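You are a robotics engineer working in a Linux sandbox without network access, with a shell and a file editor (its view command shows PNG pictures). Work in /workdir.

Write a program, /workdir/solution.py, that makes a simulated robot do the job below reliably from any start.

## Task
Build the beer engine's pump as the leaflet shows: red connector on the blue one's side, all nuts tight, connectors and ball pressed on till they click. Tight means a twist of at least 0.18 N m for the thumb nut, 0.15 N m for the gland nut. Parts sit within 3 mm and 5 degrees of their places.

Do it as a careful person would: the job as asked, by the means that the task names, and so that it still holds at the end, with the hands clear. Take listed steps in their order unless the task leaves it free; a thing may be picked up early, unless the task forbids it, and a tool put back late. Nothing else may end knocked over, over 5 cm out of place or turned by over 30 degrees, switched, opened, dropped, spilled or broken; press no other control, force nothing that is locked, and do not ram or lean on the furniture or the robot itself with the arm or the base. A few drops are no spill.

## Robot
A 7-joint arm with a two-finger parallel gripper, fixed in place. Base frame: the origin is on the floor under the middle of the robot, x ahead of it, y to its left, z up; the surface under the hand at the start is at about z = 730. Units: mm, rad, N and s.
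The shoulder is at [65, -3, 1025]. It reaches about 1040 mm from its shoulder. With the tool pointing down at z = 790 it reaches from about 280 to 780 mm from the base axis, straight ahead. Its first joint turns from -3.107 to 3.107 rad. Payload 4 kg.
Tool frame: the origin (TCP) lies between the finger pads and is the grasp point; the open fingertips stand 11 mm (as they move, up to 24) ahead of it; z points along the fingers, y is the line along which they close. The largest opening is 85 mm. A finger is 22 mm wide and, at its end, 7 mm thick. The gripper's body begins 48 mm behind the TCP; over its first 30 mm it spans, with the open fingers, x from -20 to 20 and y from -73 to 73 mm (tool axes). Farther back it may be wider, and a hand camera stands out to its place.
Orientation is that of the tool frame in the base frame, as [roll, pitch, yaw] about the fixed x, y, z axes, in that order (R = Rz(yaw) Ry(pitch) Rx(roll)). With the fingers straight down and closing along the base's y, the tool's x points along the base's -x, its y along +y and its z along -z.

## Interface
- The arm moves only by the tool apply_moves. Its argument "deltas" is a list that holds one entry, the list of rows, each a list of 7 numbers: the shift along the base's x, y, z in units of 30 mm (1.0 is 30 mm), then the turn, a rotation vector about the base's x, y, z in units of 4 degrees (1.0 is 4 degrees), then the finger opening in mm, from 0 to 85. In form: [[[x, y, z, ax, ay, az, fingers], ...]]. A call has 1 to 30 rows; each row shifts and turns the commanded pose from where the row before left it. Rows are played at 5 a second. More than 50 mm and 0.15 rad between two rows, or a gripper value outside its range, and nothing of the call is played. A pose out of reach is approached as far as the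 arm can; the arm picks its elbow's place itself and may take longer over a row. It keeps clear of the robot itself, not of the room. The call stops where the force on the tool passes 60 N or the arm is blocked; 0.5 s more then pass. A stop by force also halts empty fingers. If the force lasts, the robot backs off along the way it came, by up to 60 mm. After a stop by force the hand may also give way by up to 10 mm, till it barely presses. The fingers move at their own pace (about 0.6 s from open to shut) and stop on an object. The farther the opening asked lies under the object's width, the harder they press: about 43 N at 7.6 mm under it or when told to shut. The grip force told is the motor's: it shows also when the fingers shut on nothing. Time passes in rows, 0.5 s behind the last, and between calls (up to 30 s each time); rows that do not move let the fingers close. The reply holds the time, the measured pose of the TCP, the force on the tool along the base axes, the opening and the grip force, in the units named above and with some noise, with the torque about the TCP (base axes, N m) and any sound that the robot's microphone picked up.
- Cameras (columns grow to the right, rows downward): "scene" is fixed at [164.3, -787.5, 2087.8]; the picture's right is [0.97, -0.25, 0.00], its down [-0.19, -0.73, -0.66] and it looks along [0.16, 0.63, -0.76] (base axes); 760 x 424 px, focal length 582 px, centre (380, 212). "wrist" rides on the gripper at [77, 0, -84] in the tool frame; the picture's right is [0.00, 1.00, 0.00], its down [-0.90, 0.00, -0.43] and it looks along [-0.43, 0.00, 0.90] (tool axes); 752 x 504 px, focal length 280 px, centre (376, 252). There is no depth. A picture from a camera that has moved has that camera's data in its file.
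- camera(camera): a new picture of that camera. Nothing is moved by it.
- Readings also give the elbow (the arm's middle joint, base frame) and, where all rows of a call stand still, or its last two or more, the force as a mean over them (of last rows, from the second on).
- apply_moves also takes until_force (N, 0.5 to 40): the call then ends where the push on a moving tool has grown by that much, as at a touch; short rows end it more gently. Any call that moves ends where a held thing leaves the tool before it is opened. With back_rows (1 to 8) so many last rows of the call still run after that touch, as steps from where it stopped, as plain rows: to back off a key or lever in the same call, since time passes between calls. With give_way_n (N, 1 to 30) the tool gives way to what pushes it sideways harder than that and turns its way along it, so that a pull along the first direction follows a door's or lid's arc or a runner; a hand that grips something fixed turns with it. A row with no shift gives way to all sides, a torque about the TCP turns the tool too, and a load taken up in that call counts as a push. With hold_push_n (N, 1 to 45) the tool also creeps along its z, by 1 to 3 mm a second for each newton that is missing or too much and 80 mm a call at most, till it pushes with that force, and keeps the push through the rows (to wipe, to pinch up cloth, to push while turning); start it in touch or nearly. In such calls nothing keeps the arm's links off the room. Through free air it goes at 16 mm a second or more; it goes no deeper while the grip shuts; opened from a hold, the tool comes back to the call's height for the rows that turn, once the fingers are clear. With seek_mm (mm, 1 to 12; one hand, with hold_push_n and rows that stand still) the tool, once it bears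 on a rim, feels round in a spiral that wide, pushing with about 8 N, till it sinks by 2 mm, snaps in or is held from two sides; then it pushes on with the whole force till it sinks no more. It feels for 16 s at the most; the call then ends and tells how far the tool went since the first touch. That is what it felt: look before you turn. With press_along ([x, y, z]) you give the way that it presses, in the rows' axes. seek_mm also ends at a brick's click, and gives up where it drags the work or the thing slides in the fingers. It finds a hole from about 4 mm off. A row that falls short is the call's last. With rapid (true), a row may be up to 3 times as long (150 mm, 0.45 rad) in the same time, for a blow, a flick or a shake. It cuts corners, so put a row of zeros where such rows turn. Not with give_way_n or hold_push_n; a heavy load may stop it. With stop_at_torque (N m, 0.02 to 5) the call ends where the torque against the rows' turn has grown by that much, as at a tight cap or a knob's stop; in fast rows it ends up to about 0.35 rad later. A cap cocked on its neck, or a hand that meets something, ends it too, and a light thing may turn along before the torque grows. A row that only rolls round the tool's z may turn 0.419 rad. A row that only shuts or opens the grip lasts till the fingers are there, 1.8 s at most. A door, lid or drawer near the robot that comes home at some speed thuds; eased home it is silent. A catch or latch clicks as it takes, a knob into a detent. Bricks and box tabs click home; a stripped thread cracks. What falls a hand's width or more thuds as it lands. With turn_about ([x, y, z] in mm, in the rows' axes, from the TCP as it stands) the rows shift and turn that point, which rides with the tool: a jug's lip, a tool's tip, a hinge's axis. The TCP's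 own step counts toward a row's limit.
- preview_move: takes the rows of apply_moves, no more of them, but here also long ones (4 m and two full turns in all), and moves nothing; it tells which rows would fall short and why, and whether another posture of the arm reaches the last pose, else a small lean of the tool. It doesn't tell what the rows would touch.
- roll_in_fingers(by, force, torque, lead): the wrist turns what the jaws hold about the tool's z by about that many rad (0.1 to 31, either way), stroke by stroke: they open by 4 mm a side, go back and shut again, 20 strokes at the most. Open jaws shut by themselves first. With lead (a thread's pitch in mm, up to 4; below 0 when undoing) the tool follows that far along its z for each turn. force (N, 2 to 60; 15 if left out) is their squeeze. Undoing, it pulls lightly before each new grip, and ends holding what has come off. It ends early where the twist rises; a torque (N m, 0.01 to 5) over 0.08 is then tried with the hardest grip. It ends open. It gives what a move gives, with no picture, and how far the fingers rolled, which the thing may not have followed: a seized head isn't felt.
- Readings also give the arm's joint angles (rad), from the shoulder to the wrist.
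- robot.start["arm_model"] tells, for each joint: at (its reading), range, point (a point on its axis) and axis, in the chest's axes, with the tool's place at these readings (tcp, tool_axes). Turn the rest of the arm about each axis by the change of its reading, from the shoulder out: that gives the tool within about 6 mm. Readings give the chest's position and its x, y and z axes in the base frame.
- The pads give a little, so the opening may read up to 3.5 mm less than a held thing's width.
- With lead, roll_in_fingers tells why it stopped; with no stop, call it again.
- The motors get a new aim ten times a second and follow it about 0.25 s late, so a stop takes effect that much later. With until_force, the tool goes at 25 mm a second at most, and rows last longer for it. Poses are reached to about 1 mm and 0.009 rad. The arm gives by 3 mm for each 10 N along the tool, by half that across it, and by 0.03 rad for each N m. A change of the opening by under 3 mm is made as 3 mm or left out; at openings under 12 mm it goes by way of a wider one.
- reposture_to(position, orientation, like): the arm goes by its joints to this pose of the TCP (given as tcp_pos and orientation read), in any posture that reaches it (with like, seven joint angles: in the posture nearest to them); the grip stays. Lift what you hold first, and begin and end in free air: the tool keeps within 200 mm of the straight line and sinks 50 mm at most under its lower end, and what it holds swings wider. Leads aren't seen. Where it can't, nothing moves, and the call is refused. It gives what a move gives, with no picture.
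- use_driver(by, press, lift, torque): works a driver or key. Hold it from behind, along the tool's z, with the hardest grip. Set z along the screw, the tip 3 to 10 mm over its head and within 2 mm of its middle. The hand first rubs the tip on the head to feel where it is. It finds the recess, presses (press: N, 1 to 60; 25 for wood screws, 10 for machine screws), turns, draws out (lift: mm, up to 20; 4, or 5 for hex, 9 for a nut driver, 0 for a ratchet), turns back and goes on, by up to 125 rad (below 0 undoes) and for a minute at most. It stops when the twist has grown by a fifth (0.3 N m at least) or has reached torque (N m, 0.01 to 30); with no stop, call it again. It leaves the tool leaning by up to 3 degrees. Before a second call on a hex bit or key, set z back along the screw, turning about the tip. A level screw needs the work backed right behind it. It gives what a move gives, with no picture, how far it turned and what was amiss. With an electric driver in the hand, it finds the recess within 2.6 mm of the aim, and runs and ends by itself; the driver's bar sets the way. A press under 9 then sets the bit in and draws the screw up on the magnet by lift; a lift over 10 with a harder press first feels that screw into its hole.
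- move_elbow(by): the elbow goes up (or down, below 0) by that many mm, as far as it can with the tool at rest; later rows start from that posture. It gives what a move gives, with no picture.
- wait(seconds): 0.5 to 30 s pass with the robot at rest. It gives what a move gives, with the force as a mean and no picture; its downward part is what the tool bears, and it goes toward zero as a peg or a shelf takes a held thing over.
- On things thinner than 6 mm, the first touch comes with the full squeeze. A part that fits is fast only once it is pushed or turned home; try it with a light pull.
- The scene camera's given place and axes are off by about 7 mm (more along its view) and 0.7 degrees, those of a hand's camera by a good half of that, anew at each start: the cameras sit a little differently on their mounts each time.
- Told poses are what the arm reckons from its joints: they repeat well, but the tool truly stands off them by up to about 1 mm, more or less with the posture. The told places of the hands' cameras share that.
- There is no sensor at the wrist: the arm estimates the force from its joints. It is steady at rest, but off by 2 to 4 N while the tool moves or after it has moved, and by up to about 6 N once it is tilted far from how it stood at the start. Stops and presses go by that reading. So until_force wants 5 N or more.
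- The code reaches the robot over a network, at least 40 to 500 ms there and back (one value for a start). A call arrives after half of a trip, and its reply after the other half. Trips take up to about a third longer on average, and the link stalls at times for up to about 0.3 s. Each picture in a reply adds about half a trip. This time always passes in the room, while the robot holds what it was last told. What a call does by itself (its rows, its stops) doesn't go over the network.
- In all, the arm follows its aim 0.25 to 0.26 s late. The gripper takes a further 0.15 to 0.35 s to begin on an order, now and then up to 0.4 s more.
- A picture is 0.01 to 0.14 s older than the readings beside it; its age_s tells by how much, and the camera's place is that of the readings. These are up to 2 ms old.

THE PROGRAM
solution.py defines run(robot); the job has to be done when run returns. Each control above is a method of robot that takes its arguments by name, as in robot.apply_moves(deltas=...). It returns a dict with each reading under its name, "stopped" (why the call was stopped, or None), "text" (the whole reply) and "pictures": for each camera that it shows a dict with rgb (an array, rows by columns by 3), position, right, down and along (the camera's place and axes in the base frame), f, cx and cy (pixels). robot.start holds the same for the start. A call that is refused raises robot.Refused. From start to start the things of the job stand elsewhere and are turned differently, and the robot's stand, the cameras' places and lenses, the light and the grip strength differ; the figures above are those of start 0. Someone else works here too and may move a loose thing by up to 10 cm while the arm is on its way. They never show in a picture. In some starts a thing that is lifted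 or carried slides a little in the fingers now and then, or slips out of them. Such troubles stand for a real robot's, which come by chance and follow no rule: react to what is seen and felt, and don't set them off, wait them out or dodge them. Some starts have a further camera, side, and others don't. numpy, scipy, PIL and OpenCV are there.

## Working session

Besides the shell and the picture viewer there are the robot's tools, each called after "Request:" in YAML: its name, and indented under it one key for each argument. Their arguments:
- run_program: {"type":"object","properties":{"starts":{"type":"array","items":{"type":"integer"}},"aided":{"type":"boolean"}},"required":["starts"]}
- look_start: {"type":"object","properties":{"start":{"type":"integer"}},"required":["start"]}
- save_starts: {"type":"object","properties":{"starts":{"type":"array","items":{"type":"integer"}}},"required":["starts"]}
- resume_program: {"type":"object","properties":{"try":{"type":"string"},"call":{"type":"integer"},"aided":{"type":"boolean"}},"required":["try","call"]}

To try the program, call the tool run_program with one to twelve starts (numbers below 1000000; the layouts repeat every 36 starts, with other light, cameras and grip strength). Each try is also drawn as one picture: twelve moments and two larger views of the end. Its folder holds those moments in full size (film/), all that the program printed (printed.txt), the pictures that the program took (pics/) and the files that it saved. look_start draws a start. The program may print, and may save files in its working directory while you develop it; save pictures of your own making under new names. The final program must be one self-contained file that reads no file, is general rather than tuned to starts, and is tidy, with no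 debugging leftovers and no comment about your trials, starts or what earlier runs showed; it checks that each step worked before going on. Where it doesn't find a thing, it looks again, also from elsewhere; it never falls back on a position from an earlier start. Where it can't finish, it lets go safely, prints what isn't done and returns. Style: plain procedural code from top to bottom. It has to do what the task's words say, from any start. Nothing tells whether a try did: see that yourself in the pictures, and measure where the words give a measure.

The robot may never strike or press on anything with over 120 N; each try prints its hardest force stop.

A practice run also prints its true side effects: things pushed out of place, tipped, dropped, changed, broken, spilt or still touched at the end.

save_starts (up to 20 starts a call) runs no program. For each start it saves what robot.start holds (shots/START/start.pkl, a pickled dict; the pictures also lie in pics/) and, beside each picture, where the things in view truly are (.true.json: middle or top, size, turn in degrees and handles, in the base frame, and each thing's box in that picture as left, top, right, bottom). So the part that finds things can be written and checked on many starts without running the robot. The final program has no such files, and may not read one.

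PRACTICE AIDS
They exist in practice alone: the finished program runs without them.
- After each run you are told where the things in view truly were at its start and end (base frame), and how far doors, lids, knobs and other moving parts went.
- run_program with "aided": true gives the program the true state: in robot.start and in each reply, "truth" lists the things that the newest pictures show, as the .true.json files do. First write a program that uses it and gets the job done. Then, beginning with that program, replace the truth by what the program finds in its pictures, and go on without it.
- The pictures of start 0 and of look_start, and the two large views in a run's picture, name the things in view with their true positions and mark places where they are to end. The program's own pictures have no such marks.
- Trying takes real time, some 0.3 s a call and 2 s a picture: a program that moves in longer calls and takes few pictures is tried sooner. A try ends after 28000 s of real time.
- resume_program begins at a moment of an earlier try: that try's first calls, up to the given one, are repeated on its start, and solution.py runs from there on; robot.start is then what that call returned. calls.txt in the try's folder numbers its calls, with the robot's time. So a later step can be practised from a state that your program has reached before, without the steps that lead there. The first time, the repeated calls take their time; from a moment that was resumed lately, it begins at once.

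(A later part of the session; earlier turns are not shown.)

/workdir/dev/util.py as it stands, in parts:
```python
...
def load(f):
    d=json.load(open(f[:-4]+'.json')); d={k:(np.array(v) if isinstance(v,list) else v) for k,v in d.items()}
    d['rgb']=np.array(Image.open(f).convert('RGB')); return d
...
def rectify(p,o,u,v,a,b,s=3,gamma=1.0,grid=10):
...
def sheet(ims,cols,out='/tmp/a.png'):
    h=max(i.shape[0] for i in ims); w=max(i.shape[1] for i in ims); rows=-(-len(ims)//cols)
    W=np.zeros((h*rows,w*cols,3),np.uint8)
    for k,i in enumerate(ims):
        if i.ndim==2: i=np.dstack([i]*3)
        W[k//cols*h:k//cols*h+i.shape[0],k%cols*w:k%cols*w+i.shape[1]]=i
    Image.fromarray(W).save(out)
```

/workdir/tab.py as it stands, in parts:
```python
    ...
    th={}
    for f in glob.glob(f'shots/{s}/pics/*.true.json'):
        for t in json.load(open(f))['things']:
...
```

```bash
cd /workdir; ls; ls dev runs; cat dev/lib0.py
```

```text
dev
pics
runs
shots
solution.py
start0
tab.py
dev:
cal0.py
cal12.pkl
cal13.pkl
cal14.pkl
kin.py
lib0.py
p1.py
util.py
v1.py
v2.py
v3.py
v4.py

runs:
002_start1
004_start13
005_start3
006_start13
007_start33
007_start6
008_start6
009_start12
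009_start13
009_start14
010_start10
010_start15
010_start3
010_start6
011_start10
011_start3
011_start6
import numpy as np, time
from scipy.spatial.transform import Rotation as Rot
from PIL import Image
S={}
def upd(r):
    S['r']=r; S['p']=np.array(r['tcp_pos'],float); S['R']=Rot.from_euler('xyz',r['orientation']).as_matrix(); return r
def Rz(a): return Rot.from_euler('z',a).as_matrix()
DOWN=np.diag([-1.,1,-1])
def rows_to(p0,R0,p,R,g,step=45,rstep=0.14):
    d=np.asarray(p,float)-p0; w=Rot.from_matrix(R@R0.T).as_rotvec()
    n=max(1,int(np.ceil(max(np.linalg.norm(d)/step,np.linalg.norm(w)/rstep))))
    return [list(d/n/30)+list(np.degrees(w)/n/4)+[g] for _ in range(n)]
def go(robot,p,R,g,step=45,**k):
    rows=rows_to(S['p'],S['R'],p,R,g,step)
    for i in range(0,len(rows),30):
        r=upd(robot.apply_moves(deltas=[[[float(x) for x in row] for row in rows[i:i+30]]],**k))
        if r['stopped']: print('STOP',r['stopped']); break
    return r
CAM=np.array([77,0,-84.]); 
CA=np.array([-0.4319,0,0.9019]); CD=np.array([-0.9019,0,-0.4319]); CR=np.array([0,1.,0])
def tool_for_cam(pos,along,right):
    along=np.array(along,float); along/=np.linalg.norm(along)
    right=np.array(right,float); right-=along*(right@along); right/=np.linalg.norm(right)
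    down=np.cross(along,right)
    R=np.c_[right,down,along]@np.c_[CR,CD,CA].T
    return np.array(pos)-R@CAM,R
def hit(pic,u,v,z):
    d=pic['right']*(u-pic['cx'])/pic['f']+pic['down']*(v-pic['cy'])/pic['f']+pic['along']
    return pic['position']+d*(z-pic['position'][2])/d[2]
def tipz(w): return np.sqrt(57.5**2-(w/2-5.7)**2)-33.2
def hand_boxes(w):
    t=tipz(w); h=w/2
    b=[(-20,20,-45,45,-106,-48),(-38,38,-40,40,-310,-103),(-56,-29,-19,19,-122,-83),(37,101,-18,18,-130,-83),(0,79,-47,47,-168,-141)]
    for s in (1,-1):
        for x,y0,y1,z0,z1 in ((11,h,h+8,t-38,t),(11,h,h+15,t-40,t-6),(20,min(h,12),h+34,t-62,t-38),(8,20,max(h+34,64)+2,-96,t-55)):
            b.append((-x,x,min(s*y0,s*y1),max(s*y0,s*y1),z0,z1))
    b=np.array(b,float); return b[:,0::2],b[:,1::2]
def clearance(p,R,w,pts):
    lo,hi=hand_boxes(w); q=((pts-p)@R)[:,None]
    d=np.linalg.norm(np.maximum(0,np.maximum(lo-q,q-hi)),axis=2).min()
    low=p[2]+(np.minimum(lo*R[2],hi*R[2])).sum(1).min()-730
    return d,low
def cloud(things):
    P=[]
    for t in things:
        c=np.array(t['centre']); r=max(t['size'][:2])/2 if t['tilt']<10 else t['size'][2]/2; z1=t['foot_top_z'][1]
        if t['name'] in('pump base','top block'): r*=1.2
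        for z in np.linspace(730,z1,int((z1-730)/10)+2):
            rr=r if not(t['name']=='piston' and z>760) else 6
            for k in (0,.5,1):
                a=np.linspace(0,6.28,16); P.append(np.c_[c[0]+k*rr*np.cos(a),c[1]+k*rr*np.sin(a),0*a+z])
    return np.vstack(P)
def yawR(a,tilt=0):
    # tool x (camera side) points along azimuth a; tilt>0 leans the fingers toward the camera side
    return Rz(a)@Rot.from_euler('y',-tilt).as_matrix()@np.diag([1.,-1,-1])
def fly(robot,p,R,g,z=960):
    p=np.array(p,float)
    if S['p'][2]<z-1: go(robot,[*S['p'][:2],z],S['R'],g)
    az=lambda p:np.arctan2(p[1],p[0]-60)
    ya=lambda R:np.arctan2(-R[0,1],R[1,1])+np.pi
    wrap=lambda a:(a+np.pi)%(2*np.pi)-np.pi
    q7=S['r']['joint angles'][6]
    rel0=wrap(ya(S['R'])-az(S['p'])); 
    if abs(rel0)>2 and rel0*q7>0: rel0-=2*np.pi*np.sign(rel0)
    rel1=wrap(ya(R)-az(p)); dy=rel1+az(p)-rel0-az(S['p'])
    top=np.array([*p[:2],max(z,p[2])]); p0=S['p']; R0=S['R']
    n=int(max(abs(dy)/0.12,np.linalg.norm(top-p0)/40,4))+1
    w=Rot.from_matrix((Rz(dy)@R0).T@R).as_rotvec()
    rows=[];pp,RR=p0,R0
    for i in range(1,n+1):
        s=i/n; a=az(p0)+(az(top)-az(p0))*s; r=np.hypot(p0[0]-60,p0[1])*(1-s)+np.hypot(top[0]-60,top[1])*s
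        q=np.array([60+r*np.cos(a),r*np.sin(a),p0[2]*(1-s)+top[2]*s]); Q=Rz(dy*s)@R0@Rot.from_rotvec(w*s).as_matrix()
        rows+=rows_to(pp,RR,q,Q,g); pp,RR=q,Q
    for i in range(0,len(rows),30):
        r=upd(robot.apply_moves(deltas=[[[float(x) for x in row] for row in rows[i:i+30]]]))
    if np.linalg.norm(S['p']-top)>5: print('SHORT',top,r['text']); return None
    return go(robot,p,R,g)
wrap=lambda a:(a+np.pi)%(2*np.pi)-np.pi
def axrot(a,t):
    K=np.array([[0,-a[2],a[1]],[a[2],0,-a[0]],[-a[1],a[0],0]]); return np.eye(3)+np.sin(t)*K+(1-np.cos(t))*K@K
def fk(q):
    m=S['model']; R=np.eye(3); t=np.array([0,0,1024.75]); pts=[];axs=[]
    for a,p,ax,qi in zip(m['at'],m['point'],m['axis'],q):
        ax=np.array(ax)/np.linalg.norm(ax); p=np.array(p)
        pts.append(R@p+t); axs.append(R@ax); Ri=axrot(ax,qi-a); t=t+R@(p-Ri@p); R=R@Ri
    return R@np.array(m['tcp'])+t,R@np.array(m['tool_axes']).T,np.array(pts),np.array(axs)
def ik(p,R):
    w=np.asarray(p)-R[:,2]*309.5-[60,0,1024.75]; d=np.linalg.norm(w)
    if d>733 or d<240: return None
    q4=np.arccos((d*d-420.8**2-314.3**2)/(2*420.8*314.3))
    q=np.zeros(7); q[0]=np.arctan2(w[1],w[0]); q[3]=q4
    q[1]=np.arctan2(np.hypot(w[0],w[1]),w[2])-np.arctan2(314.3*np.sin(q4),420.8+314.3*np.cos(q4))
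    M=(Rz(q[0])@axrot([0,1,0],q[1]+q4)).T@R@np.diag([-1.,-1,1])
    a,b,c=Rot.from_matrix(M).as_euler('ZYZ'); q[4:]=-a,b,-c
    return q
def repost(robot,p,R):
    return upd(robot.reposture_to(position=[float(v) for v in p],orientation=[float(v) for v in Rot.from_matrix(R).as_euler('xyz')],like=[float(v) for v in ik(p,R)]))
def fly(robot,p,R,g,z=960):
    p=np.array(p,float)
    if S['p'][2]<z-1: go(robot,[*S['p'][:2],z],S['R'],g)
    top=np.array([*p[:2],max(z,p[2])]); p0=S['p']; R0=S['R']
    az=lambda p:np.arctan2(p[1],p[0]-60)
    ya=lambda R:np.arctan2(-R[0,1],R[1,1])+np.pi
    q=S['r']['joint angles']; q1=ik(top,R)
    est=q1[0]+q1[6]-q[0]-q[6]; dy=est+wrap(ya(R)-ya(R0)-est)
    n=int(max(abs(dy)/0.12,np.linalg.norm(top-p0)/40,4))+1
    w=Rot.from_matrix((Rz(dy)@R0).T@R).as_rotvec()
    rows=[];pp,RR=p0,R0
    for i in range(1,n+1):
        s=i/n; a=az(p0)+(az(top)-az(p0))*s; r=np.hypot(p0[0]-60,p0[1])*(1-s)+np.hypot(top[0]-60,top[1])*s
        q=np.array([60+r*np.cos(a),r*np.sin(a),p0[2]*(1-s)+top[2]*s]); Q=Rz(dy*s)@R0@Rot.from_rotvec(w*s).as_matrix()
        rows+=rows_to(pp,RR,q,Q,g); pp,RR=q,Q
    for i in range(0,len(rows),30):
        r=upd(robot.apply_moves(deltas=[[[float(x) for x in row] for row in rows[i:i+30]]]))
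    if np.linalg.norm(S['p']-top)>5: print('SHORT',top,r['text']); repost(robot,top,R)
    return go(robot,p,R,g)
def show(tag):
    r=S['r']; print(tag,'t',r['time'],r['tcp_pos'],r['orientation'],'F',r['wrist_force'],'M',r['moment'],'w',r['gripper_width'],r['grip_force'],'q',r['joint angles'],r['stopped'] or '',[l for l in r['text'].split('\n') if l.split(':')[0] not in ('time','tcp_pos','orientation','wrist_force','moment','gripper_width','grip_force','joint angles','elbow','chest position','chest axes')])
def mv(robot,rows,**k): return upd(robot.apply_moves(deltas=[[[float(x) for x in row] for row in rows]],**k))
```

```bash
cd /workdir; cat dev/util.py dev/cal0.py dev/v1.py; cat dev/p1.py
```

```text
import json,numpy as np,cv2,glob
from PIL import Image
def load(f):
    d=json.load(open(f[:-4]+'.json')); d={k:(np.array(v) if isinstance(v,list) else v) for k,v in d.items()}
    d['rgb']=np.array(Image.open(f).convert('RGB')); return d
def proj(p,X):
    d=np.asarray(X,float)-p['position']; z=d@p['along']
    return np.stack([p['cx']+p['f']*(d@p['right'])/z,p['cy']+p['f']*(d@p['down'])/z],-1)
def rectify(p,o,u,v,a,b,s=3,gamma=1.0,grid=10):
    A,B=np.meshgrid(np.arange(a[0],a[1],1/s),np.arange(b[0],b[1],1/s))
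    uv=proj(p,np.asarray(o)+A[...,None]*np.asarray(u)+B[...,None]*np.asarray(v)).astype(np.float32)
    im=cv2.remap(p['rgb'],uv[...,0],uv[...,1],cv2.INTER_CUBIC)
    im=(255*(im/255.)**gamma).astype(np.uint8)
    if grid:
        ov=im.copy()
        for x in range(int(np.ceil(a[0]/grid))*grid,int(a[1]),grid):
            cv2.line(ov,(int((x-a[0])*s),0),(int((x-a[0])*s),im.shape[0]),(255,0,0) if x%(5*grid)==0 else (255,255,0),1)
        for y in range(int(np.ceil(b[0]/grid))*grid,int(b[1]),grid):
            cv2.line(ov,(0,int((y-b[0])*s)),(im.shape[1],int((y-b[0])*s)),(255,0,0) if y%(5*grid)==0 else (255,255,0),1)
        im=cv2.addWeighted(im,0.75,ov,0.25,0)
        for x in range(int(np.ceil(a[0]/grid/5))*grid*5,int(a[1]),grid*5): cv2.putText(im,str(x),(int((x-a[0])*s),12),0,0.4,(255,0,0))
        for y in range(int(np.ceil(b[0]/grid/5))*grid*5,int(b[1]),grid*5): cv2.putText(im,str(y),(0,int((y-b[0])*s)),0,0.4,(255,0,0))
    return im
def sheet(ims,cols,out='/tmp/a.png'):
    h=max(i.shape[0] for i in ims); w=max(i.shape[1] for i in ims); rows=-(-len(ims)//cols)
    W=np.zeros((h*rows,w*cols,3),np.uint8)
    for k,i in enumerate(ims):
        if i.ndim==2: i=np.dstack([i]*3)
        W[k//cols*h:k//cols*h+i.shape[0],k%cols*w:k%cols*w+i.shape[1]]=i
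    Image.fromarray(W).save(out)
import sys; sys.path.insert(0,'dev')
from util import *
from scipy.optimize import least_squares
from scipy.spatial.transform import Rotation as Rot
np.set_printoptions(precision=3,suppress=True,linewidth=150)
def fix(p,x):
    M=np.c_[p['right'],p['down'],p['along']]; U,_,Vt=np.linalg.svd(M); M=U@Vt
    N=M@Rot.from_rotvec(x[3:6]/300).as_matrix()
    q=dict(p,position=p['position']+M@x[:3],right=N[:,0],down=N[:,1],along=N[:,2])
    if len(x)>7: q['f']=p['f']+x[7]; q['k']=x[8]/100
    return q
def hit(p,uv,z):
    a=(uv-[p['cx']-.5,p['cy']-.5])/p['f']; a=a*(1+p.get('k',0)*(a*a).sum(1,keepdims=True))
    d=a[:,:1]*p['right']+a[:,1:]*p['down']+p['along']
    return p['position']+d*((z-p['position'][2])/d[:,2:])
def ortho(p,o,n,s,z=730):
    X,Y=np.meshgrid(o[0]+np.arange(n)*s,o[1]+np.arange(n)*s)
    P=np.dstack([X,Y,0*X+z]); uv=(proj(p,P)-.5).astype(np.float32)
    im=cv2.remap(p['rgb'].astype(np.float32),uv[...,0],uv[...,1],cv2.INTER_CUBIC)
    ok=(uv[...,0]>3)&(uv[...,0]<748)&(uv[...,1]>3)&(uv[...,1]<440)&((uv[...,1]<285)|(abs(uv[...,0]-376)<80))&(np.linalg.norm(P-p['position'],axis=2)<1.7*(p['position'][2]-z))
    return im,ok,uv
def matches(A,B,rad):
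    c=(A['position']+B['position'])/2; s=1.0; n=800; o=c[:2]-400
    G=[]
    for p in (A,B):
        im,ok,uv=ortho(p,o,n,s); L=np.log(np.maximum(im,0)+8); g=L.mean(2)
        ch=cv2.GaussianBlur(L-g[...,None],(0,0),1.5); ok&=np.linalg.norm(ch-np.median(ch[ok],0),axis=2)<0.11
        ok&=abs(g-np.median(g[ok]))<0.7
        G.append((cv2.GaussianBlur(g,(0,0),1.0)-cv2.GaussianBlur(g,(0,0),5),cv2.erode(ok.astype(np.uint8),np.ones((31,31))),uv))
    m=G[0][1]&G[1][1]; m[:40]=0;m[-40:]=0;m[:,:40]=0;m[:,-40:]=0
    pts=cv2.goodFeaturesToTrack(G[0][0],200,0.01,12,mask=m,blockSize=9); out=[]
    if pts is None: return np.zeros((0,4))
    for x,y in pts[:,0].astype(int):
        h=13; r=cv2.matchTemplate(G[1][0][y-h-rad:y+h+rad+1,x-h-rad:x+h+rad+1],G[0][0][y-h:y+h+1,x-h:x+h+1],cv2.TM_CCOEFF_NORMED)
        j,i=np.unravel_index(r.argmax(),r.shape)
        if r[j,i]<0.75 or not(0<i<2*rad and 0<j<2*rad): continue
        dx=.5*(r[j,i-1]-r[j,i+1])/(r[j,i-1]-2*r[j,i]+r[j,i+1]); dy=.5*(r[j-1,i]-r[j+1,i])/(r[j-1,i]-2*r[j,i]+r[j+1,i])
        out.append(np.r_[proj(A,[o[0]+x*s,o[1]+y*s,730])-.5,proj(B,[o[0]+(x+i-rad+dx)*s,o[1]+(y+j-rad+dy)*s,730])-.5])
    return np.array(out).reshape(-1,4)
def calibrate(P,npar=7,verbose=True):
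    x=np.zeros(npar)
    for rad in (22,4):
        Q=[fix(p,x[:7]) for p in P]
        M=[(i,j,matches(Q[i],Q[j],rad)) for i in range(len(P)) for j in range(i+1,len(P)) if np.linalg.norm(Q[i]['position']-Q[j]['position'])<330]
        M=[m for m in M if len(m[2])>3]
        def res(x,split=False):
            Q=[fix(p,x) for p in P]; r=[(hit(Q[i],m[:,:2],730+x[6])-hit(Q[j],m[:,2:],730+x[6]))[:,:2] for i,j,m in M]
            return r if split else np.r_[np.concatenate(r).ravel(),x[:6]*0.02,x[6:7]*3]
        for sc in (3,0.5): x=least_squares(res,x,loss='cauchy',f_scale=sc).x
        if verbose: print(x,np.median(abs(res(x))))
    if verbose:
        for (i,j,m),r in zip(M,res(x,True)): print(i,j,len(m),np.median(r,0),np.median(abs(r-np.median(r,0)),0))
    return x
if __name__=='__main__':
    f=sorted(glob.glob('runs/008_start6/pics/*_wrist.png'))[:10]
    P=[load(x) for x in f]
    calibrate(P,9,True); print(calibrate(P,7,False)); print(calibrate(P[1:6],7,False)); print(calibrate(P[6:],7,False))
import sys; sys.path.insert(0,'dev')
from util import *
def logged(d):
    L=json.load(open(d+'/log.json'))['log']
    f=[x for x in sorted(glob.glob(d+'/pics/*.png')) if not x.split('/')[-1].startswith('000')]
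    assert len(f)==len(L),(len(f),len(L)); return list(zip(f,L))
if __name__=='__main__':
  ims=[]
  for s in (12,13,14):
    for f,l in logged(f'runs/009_start{s}'):
        if 'show' in l[0]:
            im=load(f)['rgb'][40:400,100:620].copy(); im=(255*(im/255.)**0.7).astype(np.uint8); cv2.putText(im,l[0],(5,15),0,.5,(255,0,0)); ims.append(im)
  sheet(ims,3)
import json,sys
def run(robot):
    sys.stdout=open('out.txt','w',buffering=1)
    upd(robot.start); S['model']=robot.start['arm_model']
    st={369:6,470:15,452:10,523:3}[round(S['p'][0]-.01)]
    th={}
    def note(r):
        for t in r.get('truth',[]): th[t['name']]=t
    note(robot.start); log=[]
    def pic(tag,cam='wrist'):
        r=robot.camera(camera=cam); note(r); log.append((tag,cam,S['r']['tcp_pos'],S['r']['orientation'],S['r']['gripper_width'])); json.dump(dict(log=log,things=th),open('log.json','w')); return r
    def sh(tag): r=S['r']; print(tag,r['time'],r['tcp_pos'],'F',r['wrist_force'],'M',r['moment'],'w',r['gripper_width'],r['grip_force'],r['stopped'] or '',[l for l in r['text'].split('\n') if 'sound' in l or 'hear' in l])
    def trial(n,off,g0,gs,tip,a=None,tilt=0,lift=40):
        c=np.array(th[n]['centre']); az=np.arctan2(c[1],c[0]-60) if a is None else a; R=yawR(az,tilt)
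        p=np.array([c[0],c[1],730+tip])-R[:,2]*tipz(gs[-1])+R[:,1]*off
        if tilt: p-=R[:,0]*(-11*np.sign(tilt))*0.6; p[2]+=0.4*11*abs(np.sin(tilt))
        if np.linalg.norm(S['p'][:2]-p[:2])>60: fly(robot,p+[0,0,40],R,g0)
        else: go(robot,p+[0,0,40],R,g0)
        go(robot,p,R,g0,step=20)
        for g in gs: mv(robot,[[0]*6+[g]]); sh(f'{n} off{off} g{g}')
        pic(f'{n} {off} {g} grip')
        go(robot,p+[0,0,lift],R,g,step=8); upd(robot.wait(seconds=.5)); sh(' lifted'); pic('lifted'); print('   ',th[n]['centre'],th[n]['tilt'])
        mv(robot,[[0,1,0,0,0,0,g],[0,-1,0,0,0,0,g]]*2+[[0,0,1.5,0,0,0,g]]*2+[[0,0,-1.5,0,0,0,g]]*2); sh(' shaken')
        go(robot,p+[0,0,.5],R,g,step=15); mv(robot,[[0]*6+[g0]]); go(robot,p+[0,0,40],R,g0); pic('x')
    if st in (6,3):
        for g in (17,14,11,17,0): trial('flap valve',0,36,[g],4.5)
    if st==10:
        trial('top seal',26,18,[0],1.5); trial('top seal',26,18,[0],2,tilt=0.6); trial('top seal',0,74,[44],1.5); trial('flap valve',0,46,[28],0.3); trial('flap valve',0,36,[16],4.5,tilt=.5)
    json.dump(dict(log=log,things=th),open('log.json','w'))
```

View /workdir/start0/pics/000_scene.png

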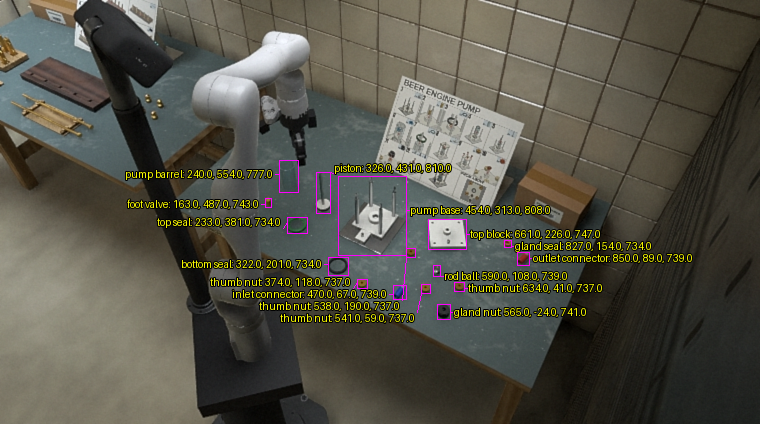

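```bash
cd /workdir; ls runs/007_start6/pics runs/008_start6/pics runs/009_start13/pics | head -150; python -c "
import json
for s in (12,13,14):
    L=json.load(open(f'runs/009_start{s}/log.json'))['log']
    print(s,[ (i,l[0]) for i,l in enumerate(L)])
"; ls /tmp/*.png; cat shots/0/pics/*scene.true.json | head -50
```

```text
runs/007_start6/pics:
000_scene.json
000_scene.png
000_wrist.json
000_wrist.png
005_wrist.json
005_wrist.png
010_wrist.json
010_wrist.png
014_wrist.json
014_wrist.png
018_wrist.json
018_wrist.png
022_wrist.json
022_wrist.png
026_wrist.json
026_wrist.png
029_wrist.json
029_wrist.png
033_wrist.json
033_wrist.png
036_wrist.json
036_wrist.png
044_wrist.json
044_wrist.png
052_wrist.json
052_wrist.png
059_wrist.json
059_wrist.png
065_wrist.json
065_wrist.png
074_wrist.json
074_wrist.png
080_wrist.json
080_wrist.png
088_wrist.json
088_wrist.png
094_wrist.json
094_wrist.png
101_wrist.json
101_wrist.png
112_wrist.json
112_wrist.png
118_wrist.json
118_wrist.png
125_wrist.json
125_wrist.png

runs/008_start6/pics:
000_scene.json
000_scene.png
000_wrist.json
000_wrist.png
004_wrist.json
004_wrist.png
010_wrist.json
010_wrist.png
015_wrist.json
015_wrist.png
020_wrist.json
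020_wrist.png
025_wrist.json
025_wrist.png
030_wrist.json
030_wrist.png
035_wrist.json
035_wrist.png
040_wrist.json
040_wrist.png
045_wrist.json
045_wrist.png
110_wrist.json
110_wrist.png
112_wrist.json
112_wrist.png

runs/009_start13/pics:
000_scene.json
000_scene.png
000_side.json
000_side.png
000_wrist.json
000_wrist.png
002_wrist.json
002_wrist.png
005_wrist.json
005_wrist.png
008_wrist.json
008_wrist.png
011_wrist.json
011_wrist.png
016_wrist.json
016_wrist.png
022_wrist.json
022_wrist.png
028_wrist.json
028_wrist.png
034_wrist.json
034_wrist.png
036_wrist.json
036_wrist.png
040_wrist.json
040_wrist.png
044_scene.json
044_scene.png
055_wrist.json
055_wrist.png
057_wrist.json
057_wrist.png
061_wrist.json
061_wrist.png
065_scene.json
065_scene.png
077_wrist.json
077_wrist.png
079_wrist.json
079_wrist.png
082_wrist.json
082_wrist.png
085_scene.json
085_scene.png
12 [(0, 'cal'), (1, 'cal'), (2, 'cal'), (3, 'cal'), (4, 'top block above'), (5, 'top block at'), (6, 'top block held'), (7, 'top block show'), (8, 'flap valve above'), (9, 'flap valve at'), (10, 'flap valve held'), (11, 'flap valve show'), (12, 'gland nut above'), (13, 'gland nut at'), (14, 'gland nut held'), (15, 'gland nut show'), (16, 'rod ball above'), (17, 'rod ball at'), (18, 'rod ball held')]
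13 [(0, 'cal'), (1, 'cal'), (2, 'cal'), (3, 'cal'), (4, 'base'), (5, 'base'), (6, 'base'), (7, 'piston above'), (8, 'piston at'), (9, 'piston held'), (10, 'piston show'), (11, 'thumb nut above'), (12, 'thumb nut at'), (13, 'thumb nut held'), (14, 'thumb nut show'), (15, 'top seal above'), (16, 'top seal at'), (17, 'top seal held'), (18, 'top seal show')]
14 [(0, 'cal'), (1, 'cal'), (2, 'cal'), (3, 'cal'), (4, 'bottom seal above'), (5, 'bottom seal at'), (6, 'bottom seal held'), (7, 'bottom seal show'), (8, 'pump barrel above'), (9, 'pump barrel at'), (10, 'pump barrel held'), (11, 'pump barrel show'), (12, 'gland seal above'), (13, 'gland seal at'), (14, 'gland seal held'), (15, 'inlet connector above'), (16, 'inlet connector at'), (17, 'inlet connector held'), (18, 'foot valve above'), (19, 'foot valve at'), (20, 'foot valve held'), (21, 'foot valve show')]
/tmp/a.png
/tmp/b.png
/tmp/l0.png
/tmp/l1.png
/tmp/l2.png
/tmp/l3.png
/tmp/l4.png
{"time_s": 0.0, "things": [{"name": "pump base", "centre": [454.0, 313.0, 808.0], "size": [150.0, 155.0, 156.0], "yaw": -45.0, "tilt": 0, "foot_top_z": [730.0, 886.0], "box": [338, 176, 406, 255]}, {"name": "foot valve", "centre": [163.0, 487.0, 743.0], "size": [16.0, 16.0, 27.0], "yaw": 89.0, "tilt": 0, "foot_top_z": [730.0, 757.0], "box": [265, 198, 271, 207]}, {"name": "bottom seal", "centre": [322.0, 201.0, 734.0], "size": [58.0, 58.0, 8.0], "yaw": 8.0, "tilt": 0, "foot_top_z": [730.0, 738.0], "box": [328, 257, 348, 275]}, {"name": "pump barrel", "centre": [240.0, 554.0, 777.0], "size": [51.0, 51.0, 95.0], "yaw": -149.0, "tilt": 0, "foot_top_z": [730.0, 825.0], "box": [279, 160, 298, 192]}, {"name": "piston", "centre": [326.0, 431.0, 810.0], "size": [42.0, 42.0, 160.0], "yaw": 6.0, "tilt": 0, "foot_top_z": [730.0, 889.0], "box": [316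, 172, 330, 213]}, {"name": "top seal", "centre": [233.0, 381.0, 734.0], "size": [60.0, 60.0, 9.0], "yaw": -171.0, "tilt": 0, "foot_top_z": [730.0, 739.0], "box": [287, 217, 307, 233]}, {"name": "top block", "centre": [661.0, 226.0, 747.0], "size": [104.0, 104.0, 35.0], "yaw": -14.0, "tilt": 0, "foot_top_z": [730.0, 765.0], "box": [428, 219, 466, 249]}, {"name": "gland seal", "centre": [827.0, 154.0, 734.0], "size": [20.0, 20.0, 9.0], "yaw": -123.0, "tilt": 0, "foot_top_z": [730.0, 739.0], "box": [504, 240, 511, 247]}, {"name": "thumb nut", "centre": [374.0, 118.0, 737.0], "size": [26.0, 26.0, 15.0], "yaw": 51.0, "tilt": 0, "foot_top_z": [730.0, 745.0], "box": [357, 279, 367, 288]}, {"name": "thumb nut", "centre": [538.0, 190.0, 737.0], "size": [26.0, 26.0, 15.0], "yaw": 18.0, "tilt": 0, "foot_top_z": [730.0, 745.0], "box": [406, 248, 415, 257]}, {"name": "thumb nut", "centre": [634.0, 41.0, 737.0], "size": [26.0, 26.0, 15.0], "yaw": -98.0, "tilt": 0, "foot_top_z": [730.0, 745.0], "box": [454, 282, 464, 291]}, {"name": "thumb nut", "centre": [541.0, 59.0, 737.0], "size": [26.0, 26.0, 15.0], "yaw": 58.0, "tilt": 0, "foot_top_z": [730.0, 745.0], "box": [421, 284, 430, 293]}, {"name": "gland nut", "centre": [565.0, -24.0, 741.0], "size": [35.0, 35.0, 21.0], "yaw": -83.0, "tilt": 0, "foot_top_z": [730.0, 751.0], "box": [437, 304, 450, 319]}, {"name": "rod ball", "centre": [590.0, 108.0, 739.0], "size": [21.0, 20.0, 33.0], "yaw": -22.0, "tilt": 84, "foot_top_z": [728.0, 751.0], "box": [433, 265, 440, 276]}, {"name": "inlet connector", "centre": [470.0, 67.0, 739.0], "size": [19.0, 18.0, 40.0], "yaw": 133.0, "tilt": 90, "foot_top_z": [730.0, 748.0], "box": [393, 285, 406, 299]}, {"name": "outlet connector", "centre": [850.0, 89.0, 739.0], "size": [19.0, 18.0, 40.0], "yaw": 123.0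, "tilt": 90, "foot_top_z": [730.0, 748.0], "box": [517, 252, 529, 265]}]}
```

View /tmp/l1.png

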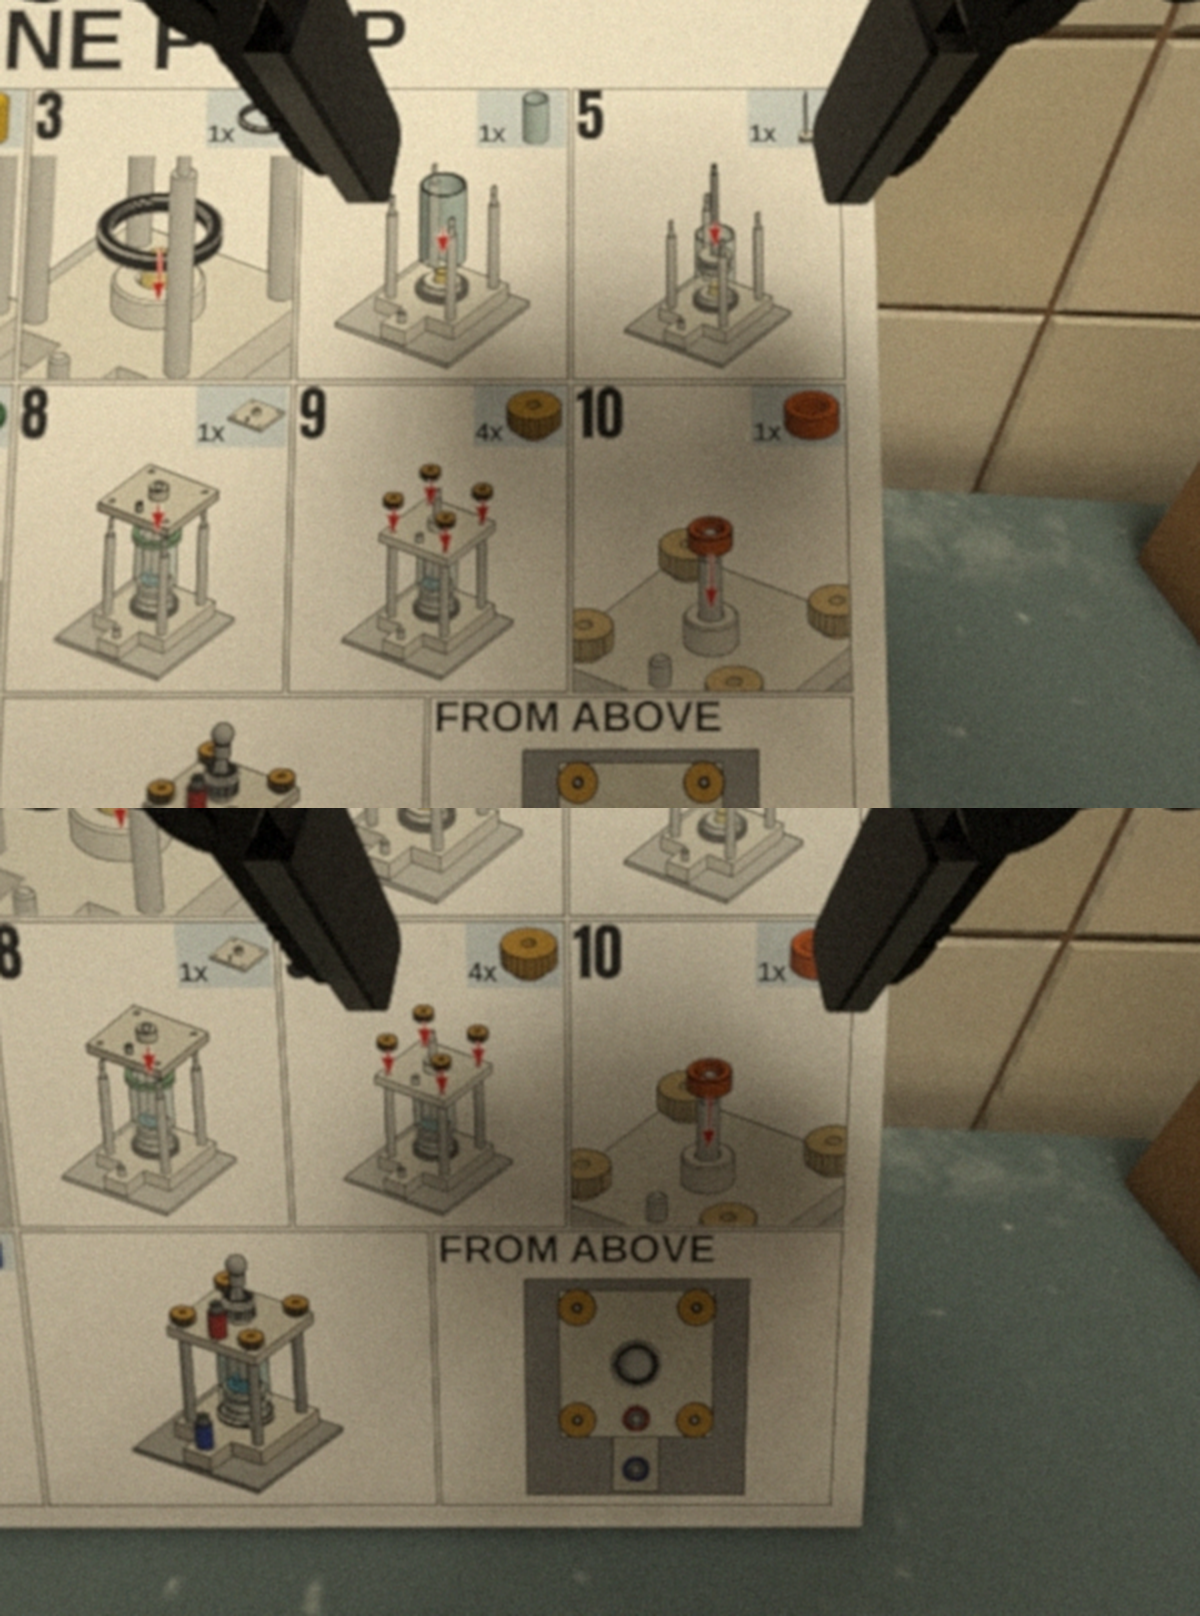

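View /workdir/runs/009_start13/pics/016_wrist.png

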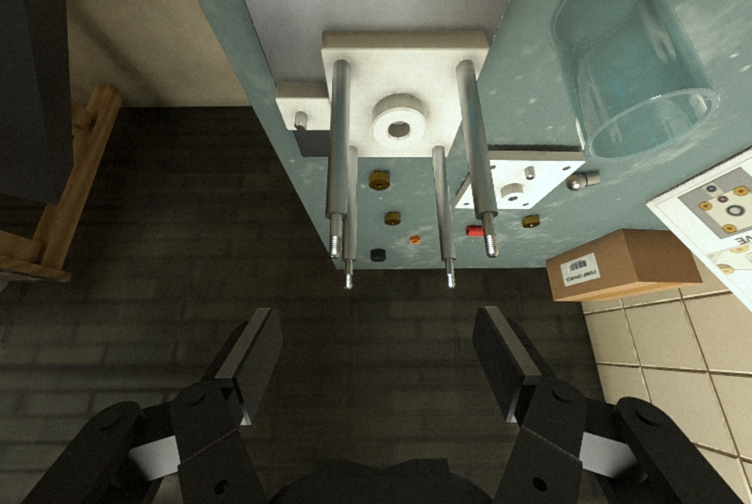

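View /workdir/runs/008_start6/pics/112_wrist.png

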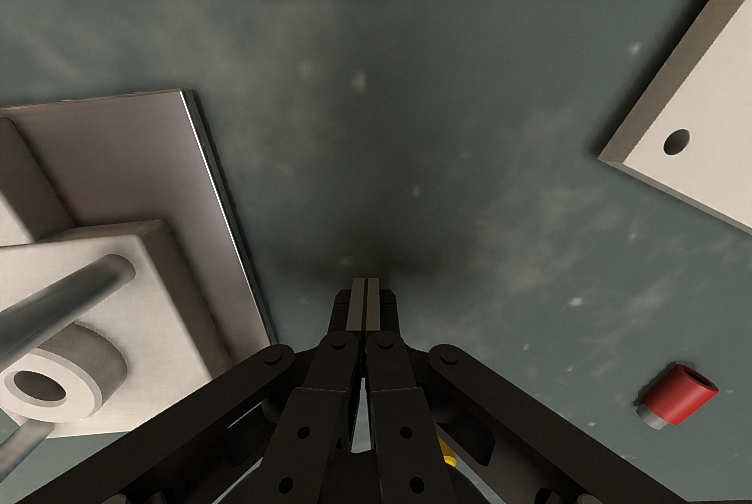

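```bash
cd /workdir; cat > dev/v5.py <<'E'
import sys; sys.path.insert(0,'dev')
from util import *
ims=[]
for s in range(36):
    p=load(f'shots/{s}/pics/000_scene.png')
    T={}
    for f in glob.glob(f'shots/{s}/pics/*.true.json'):
        for t in json.load(open(f))['things']: T[t['name'],tuple(t['centre'])]=t
    b=[t for t in T.values() if t['name']=='pump base'][0]
    y=np.radians(b['yaw']); ax=np.array(b['centre'][:2])+18.5*np.array([-np.sin(y),np.cos(y)])
    az=np.degrees(np.arctan2(ax[1],ax[0]-60))
    C=np.array([t['centre'][:2] for t in T.values()])
    D=np.linalg.norm(C[:,None]-C[None],axis=2)+np.eye(len(C))*1e3
    print(s,len(T),'base r %.0f az %.0f tab rel %.0f'%(np.hypot(ax[0]-60,ax[1]),az,(b['yaw']-90-az+180)%360-180),'min gap %.0f'%D.min(),'n far',(np.hypot(C[:,0]-60,C[:,1])>690).sum(),'side' if glob.glob(f'shots/{s}/pics/*side.png') else '')
    im=rectify(p,[0,0,730],[0,-1,0],[-1,0,0],(-1100,900),(-1300,200),s=0.16,gamma=.7,grid=0).copy()
    for c in C: cv2.circle(im,(int((-c[1]+1100)*.16),int((-c[0]+1300)*.16)),2,(255,0,0),1)
    cv2.putText(im,str(s),(3,14),0,.5,(255,255,0)); ims.append(im)
sheet(ims,6)
E
python dev/v5.py
```

```text
0 16 base r 522 az 39 tab rel -174 min gap 69 n far 2 
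1 16 base r 401 az 48 tab rel -2 min gap 71 n far 1 
2 16 base r 661 az 47 tab rel -111 min gap 52 n far 4 
3 16 base r 450 az -6 tab rel 177 min gap 40 n far 2 
4 16 base r 619 az 42 tab rel 0 min gap 69 n far 3 side
5 16 base r 688 az 51 tab rel 161 min gap 51 n far 2 side
6 16 base r 392 az 6 tab rel -11 min gap 65 n far 1 
7 16 base r 525 az 3 tab rel -76 min gap 54 n far 2 
8 16 base r 598 az 39 tab rel -148 min gap 63 n far 4 
9 16 base r 355 az -14 tab rel 26 min gap 58 n far 1 
10 16 base r 444 az -5 tab rel -66 min gap 67 n far 1 
11 16 base r 516 az 54 tab rel 169 min gap 61 n far 4 
12 16 base r 556 az 54 tab rel 87 min gap 67 n far 2 
13 16 base r 434 az 45 tab rel 179 min gap 79 n far 3 side
14 16 base r 469 az 37 tab rel 95 min gap 55 n far 1 
15 16 base r 432 az 6 tab rel 1 min gap 50 n far 2 side
16 16 base r 574 az 48 tab rel 79 min gap 53 n far 7 
17 16 base r 611 az 41 tab rel -156 min gap 75 n far 1 side
18 16 base r 565 az 49 tab rel 105 min gap 63 n far 2 
19 16 base r 521 az 50 tab rel 175 min gap 59 n far 3 
20 16 base r 489 az 40 tab rel 152 min gap 58 n far 1 side
21 16 base r 630 az 53 tab rel 169 min gap 54 n far 2 side
22 16 base r 511 az 10 tab rel -14 min gap 47 n far 1 
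23 16 base r 592 az 42 tab rel -92 min gap 64 n far 2 side
24 16 base r 550 az -13 tab rel -169 min gap 50 n far 1 
25 16 base r 709 az 48 tab rel 82 min gap 58 n far 6 side
26 16 base r 624 az 62 tab rel 164 min gap 69 n far 1 
27 16 base r 481 az 50 tab rel 175 min gap 64 n far 1 
28 16 base r 434 az 41 tab rel -143 min gap 65 n far 1 
29 16 base r 538 az 48 tab rel -12 min gap 47 n far 3 side
30 16 base r 539 az 53 tab rel -39 min gap 55 n far 6 
31 16 base r 588 az 45 tab rel -9 min gap 57 n far 5 
32 16 base r 428 az 27 tab rel 29 min gap 63 n far 3 
33 16 base r 421 az 9 tab rel -6 min gap 93 n far 1 
34 16 base r 618 az 38 tab rel -172 min gap 62 n far 1 
35 16 base r 595 az 4 tab rel 92 min gap 61 n far 3 
```

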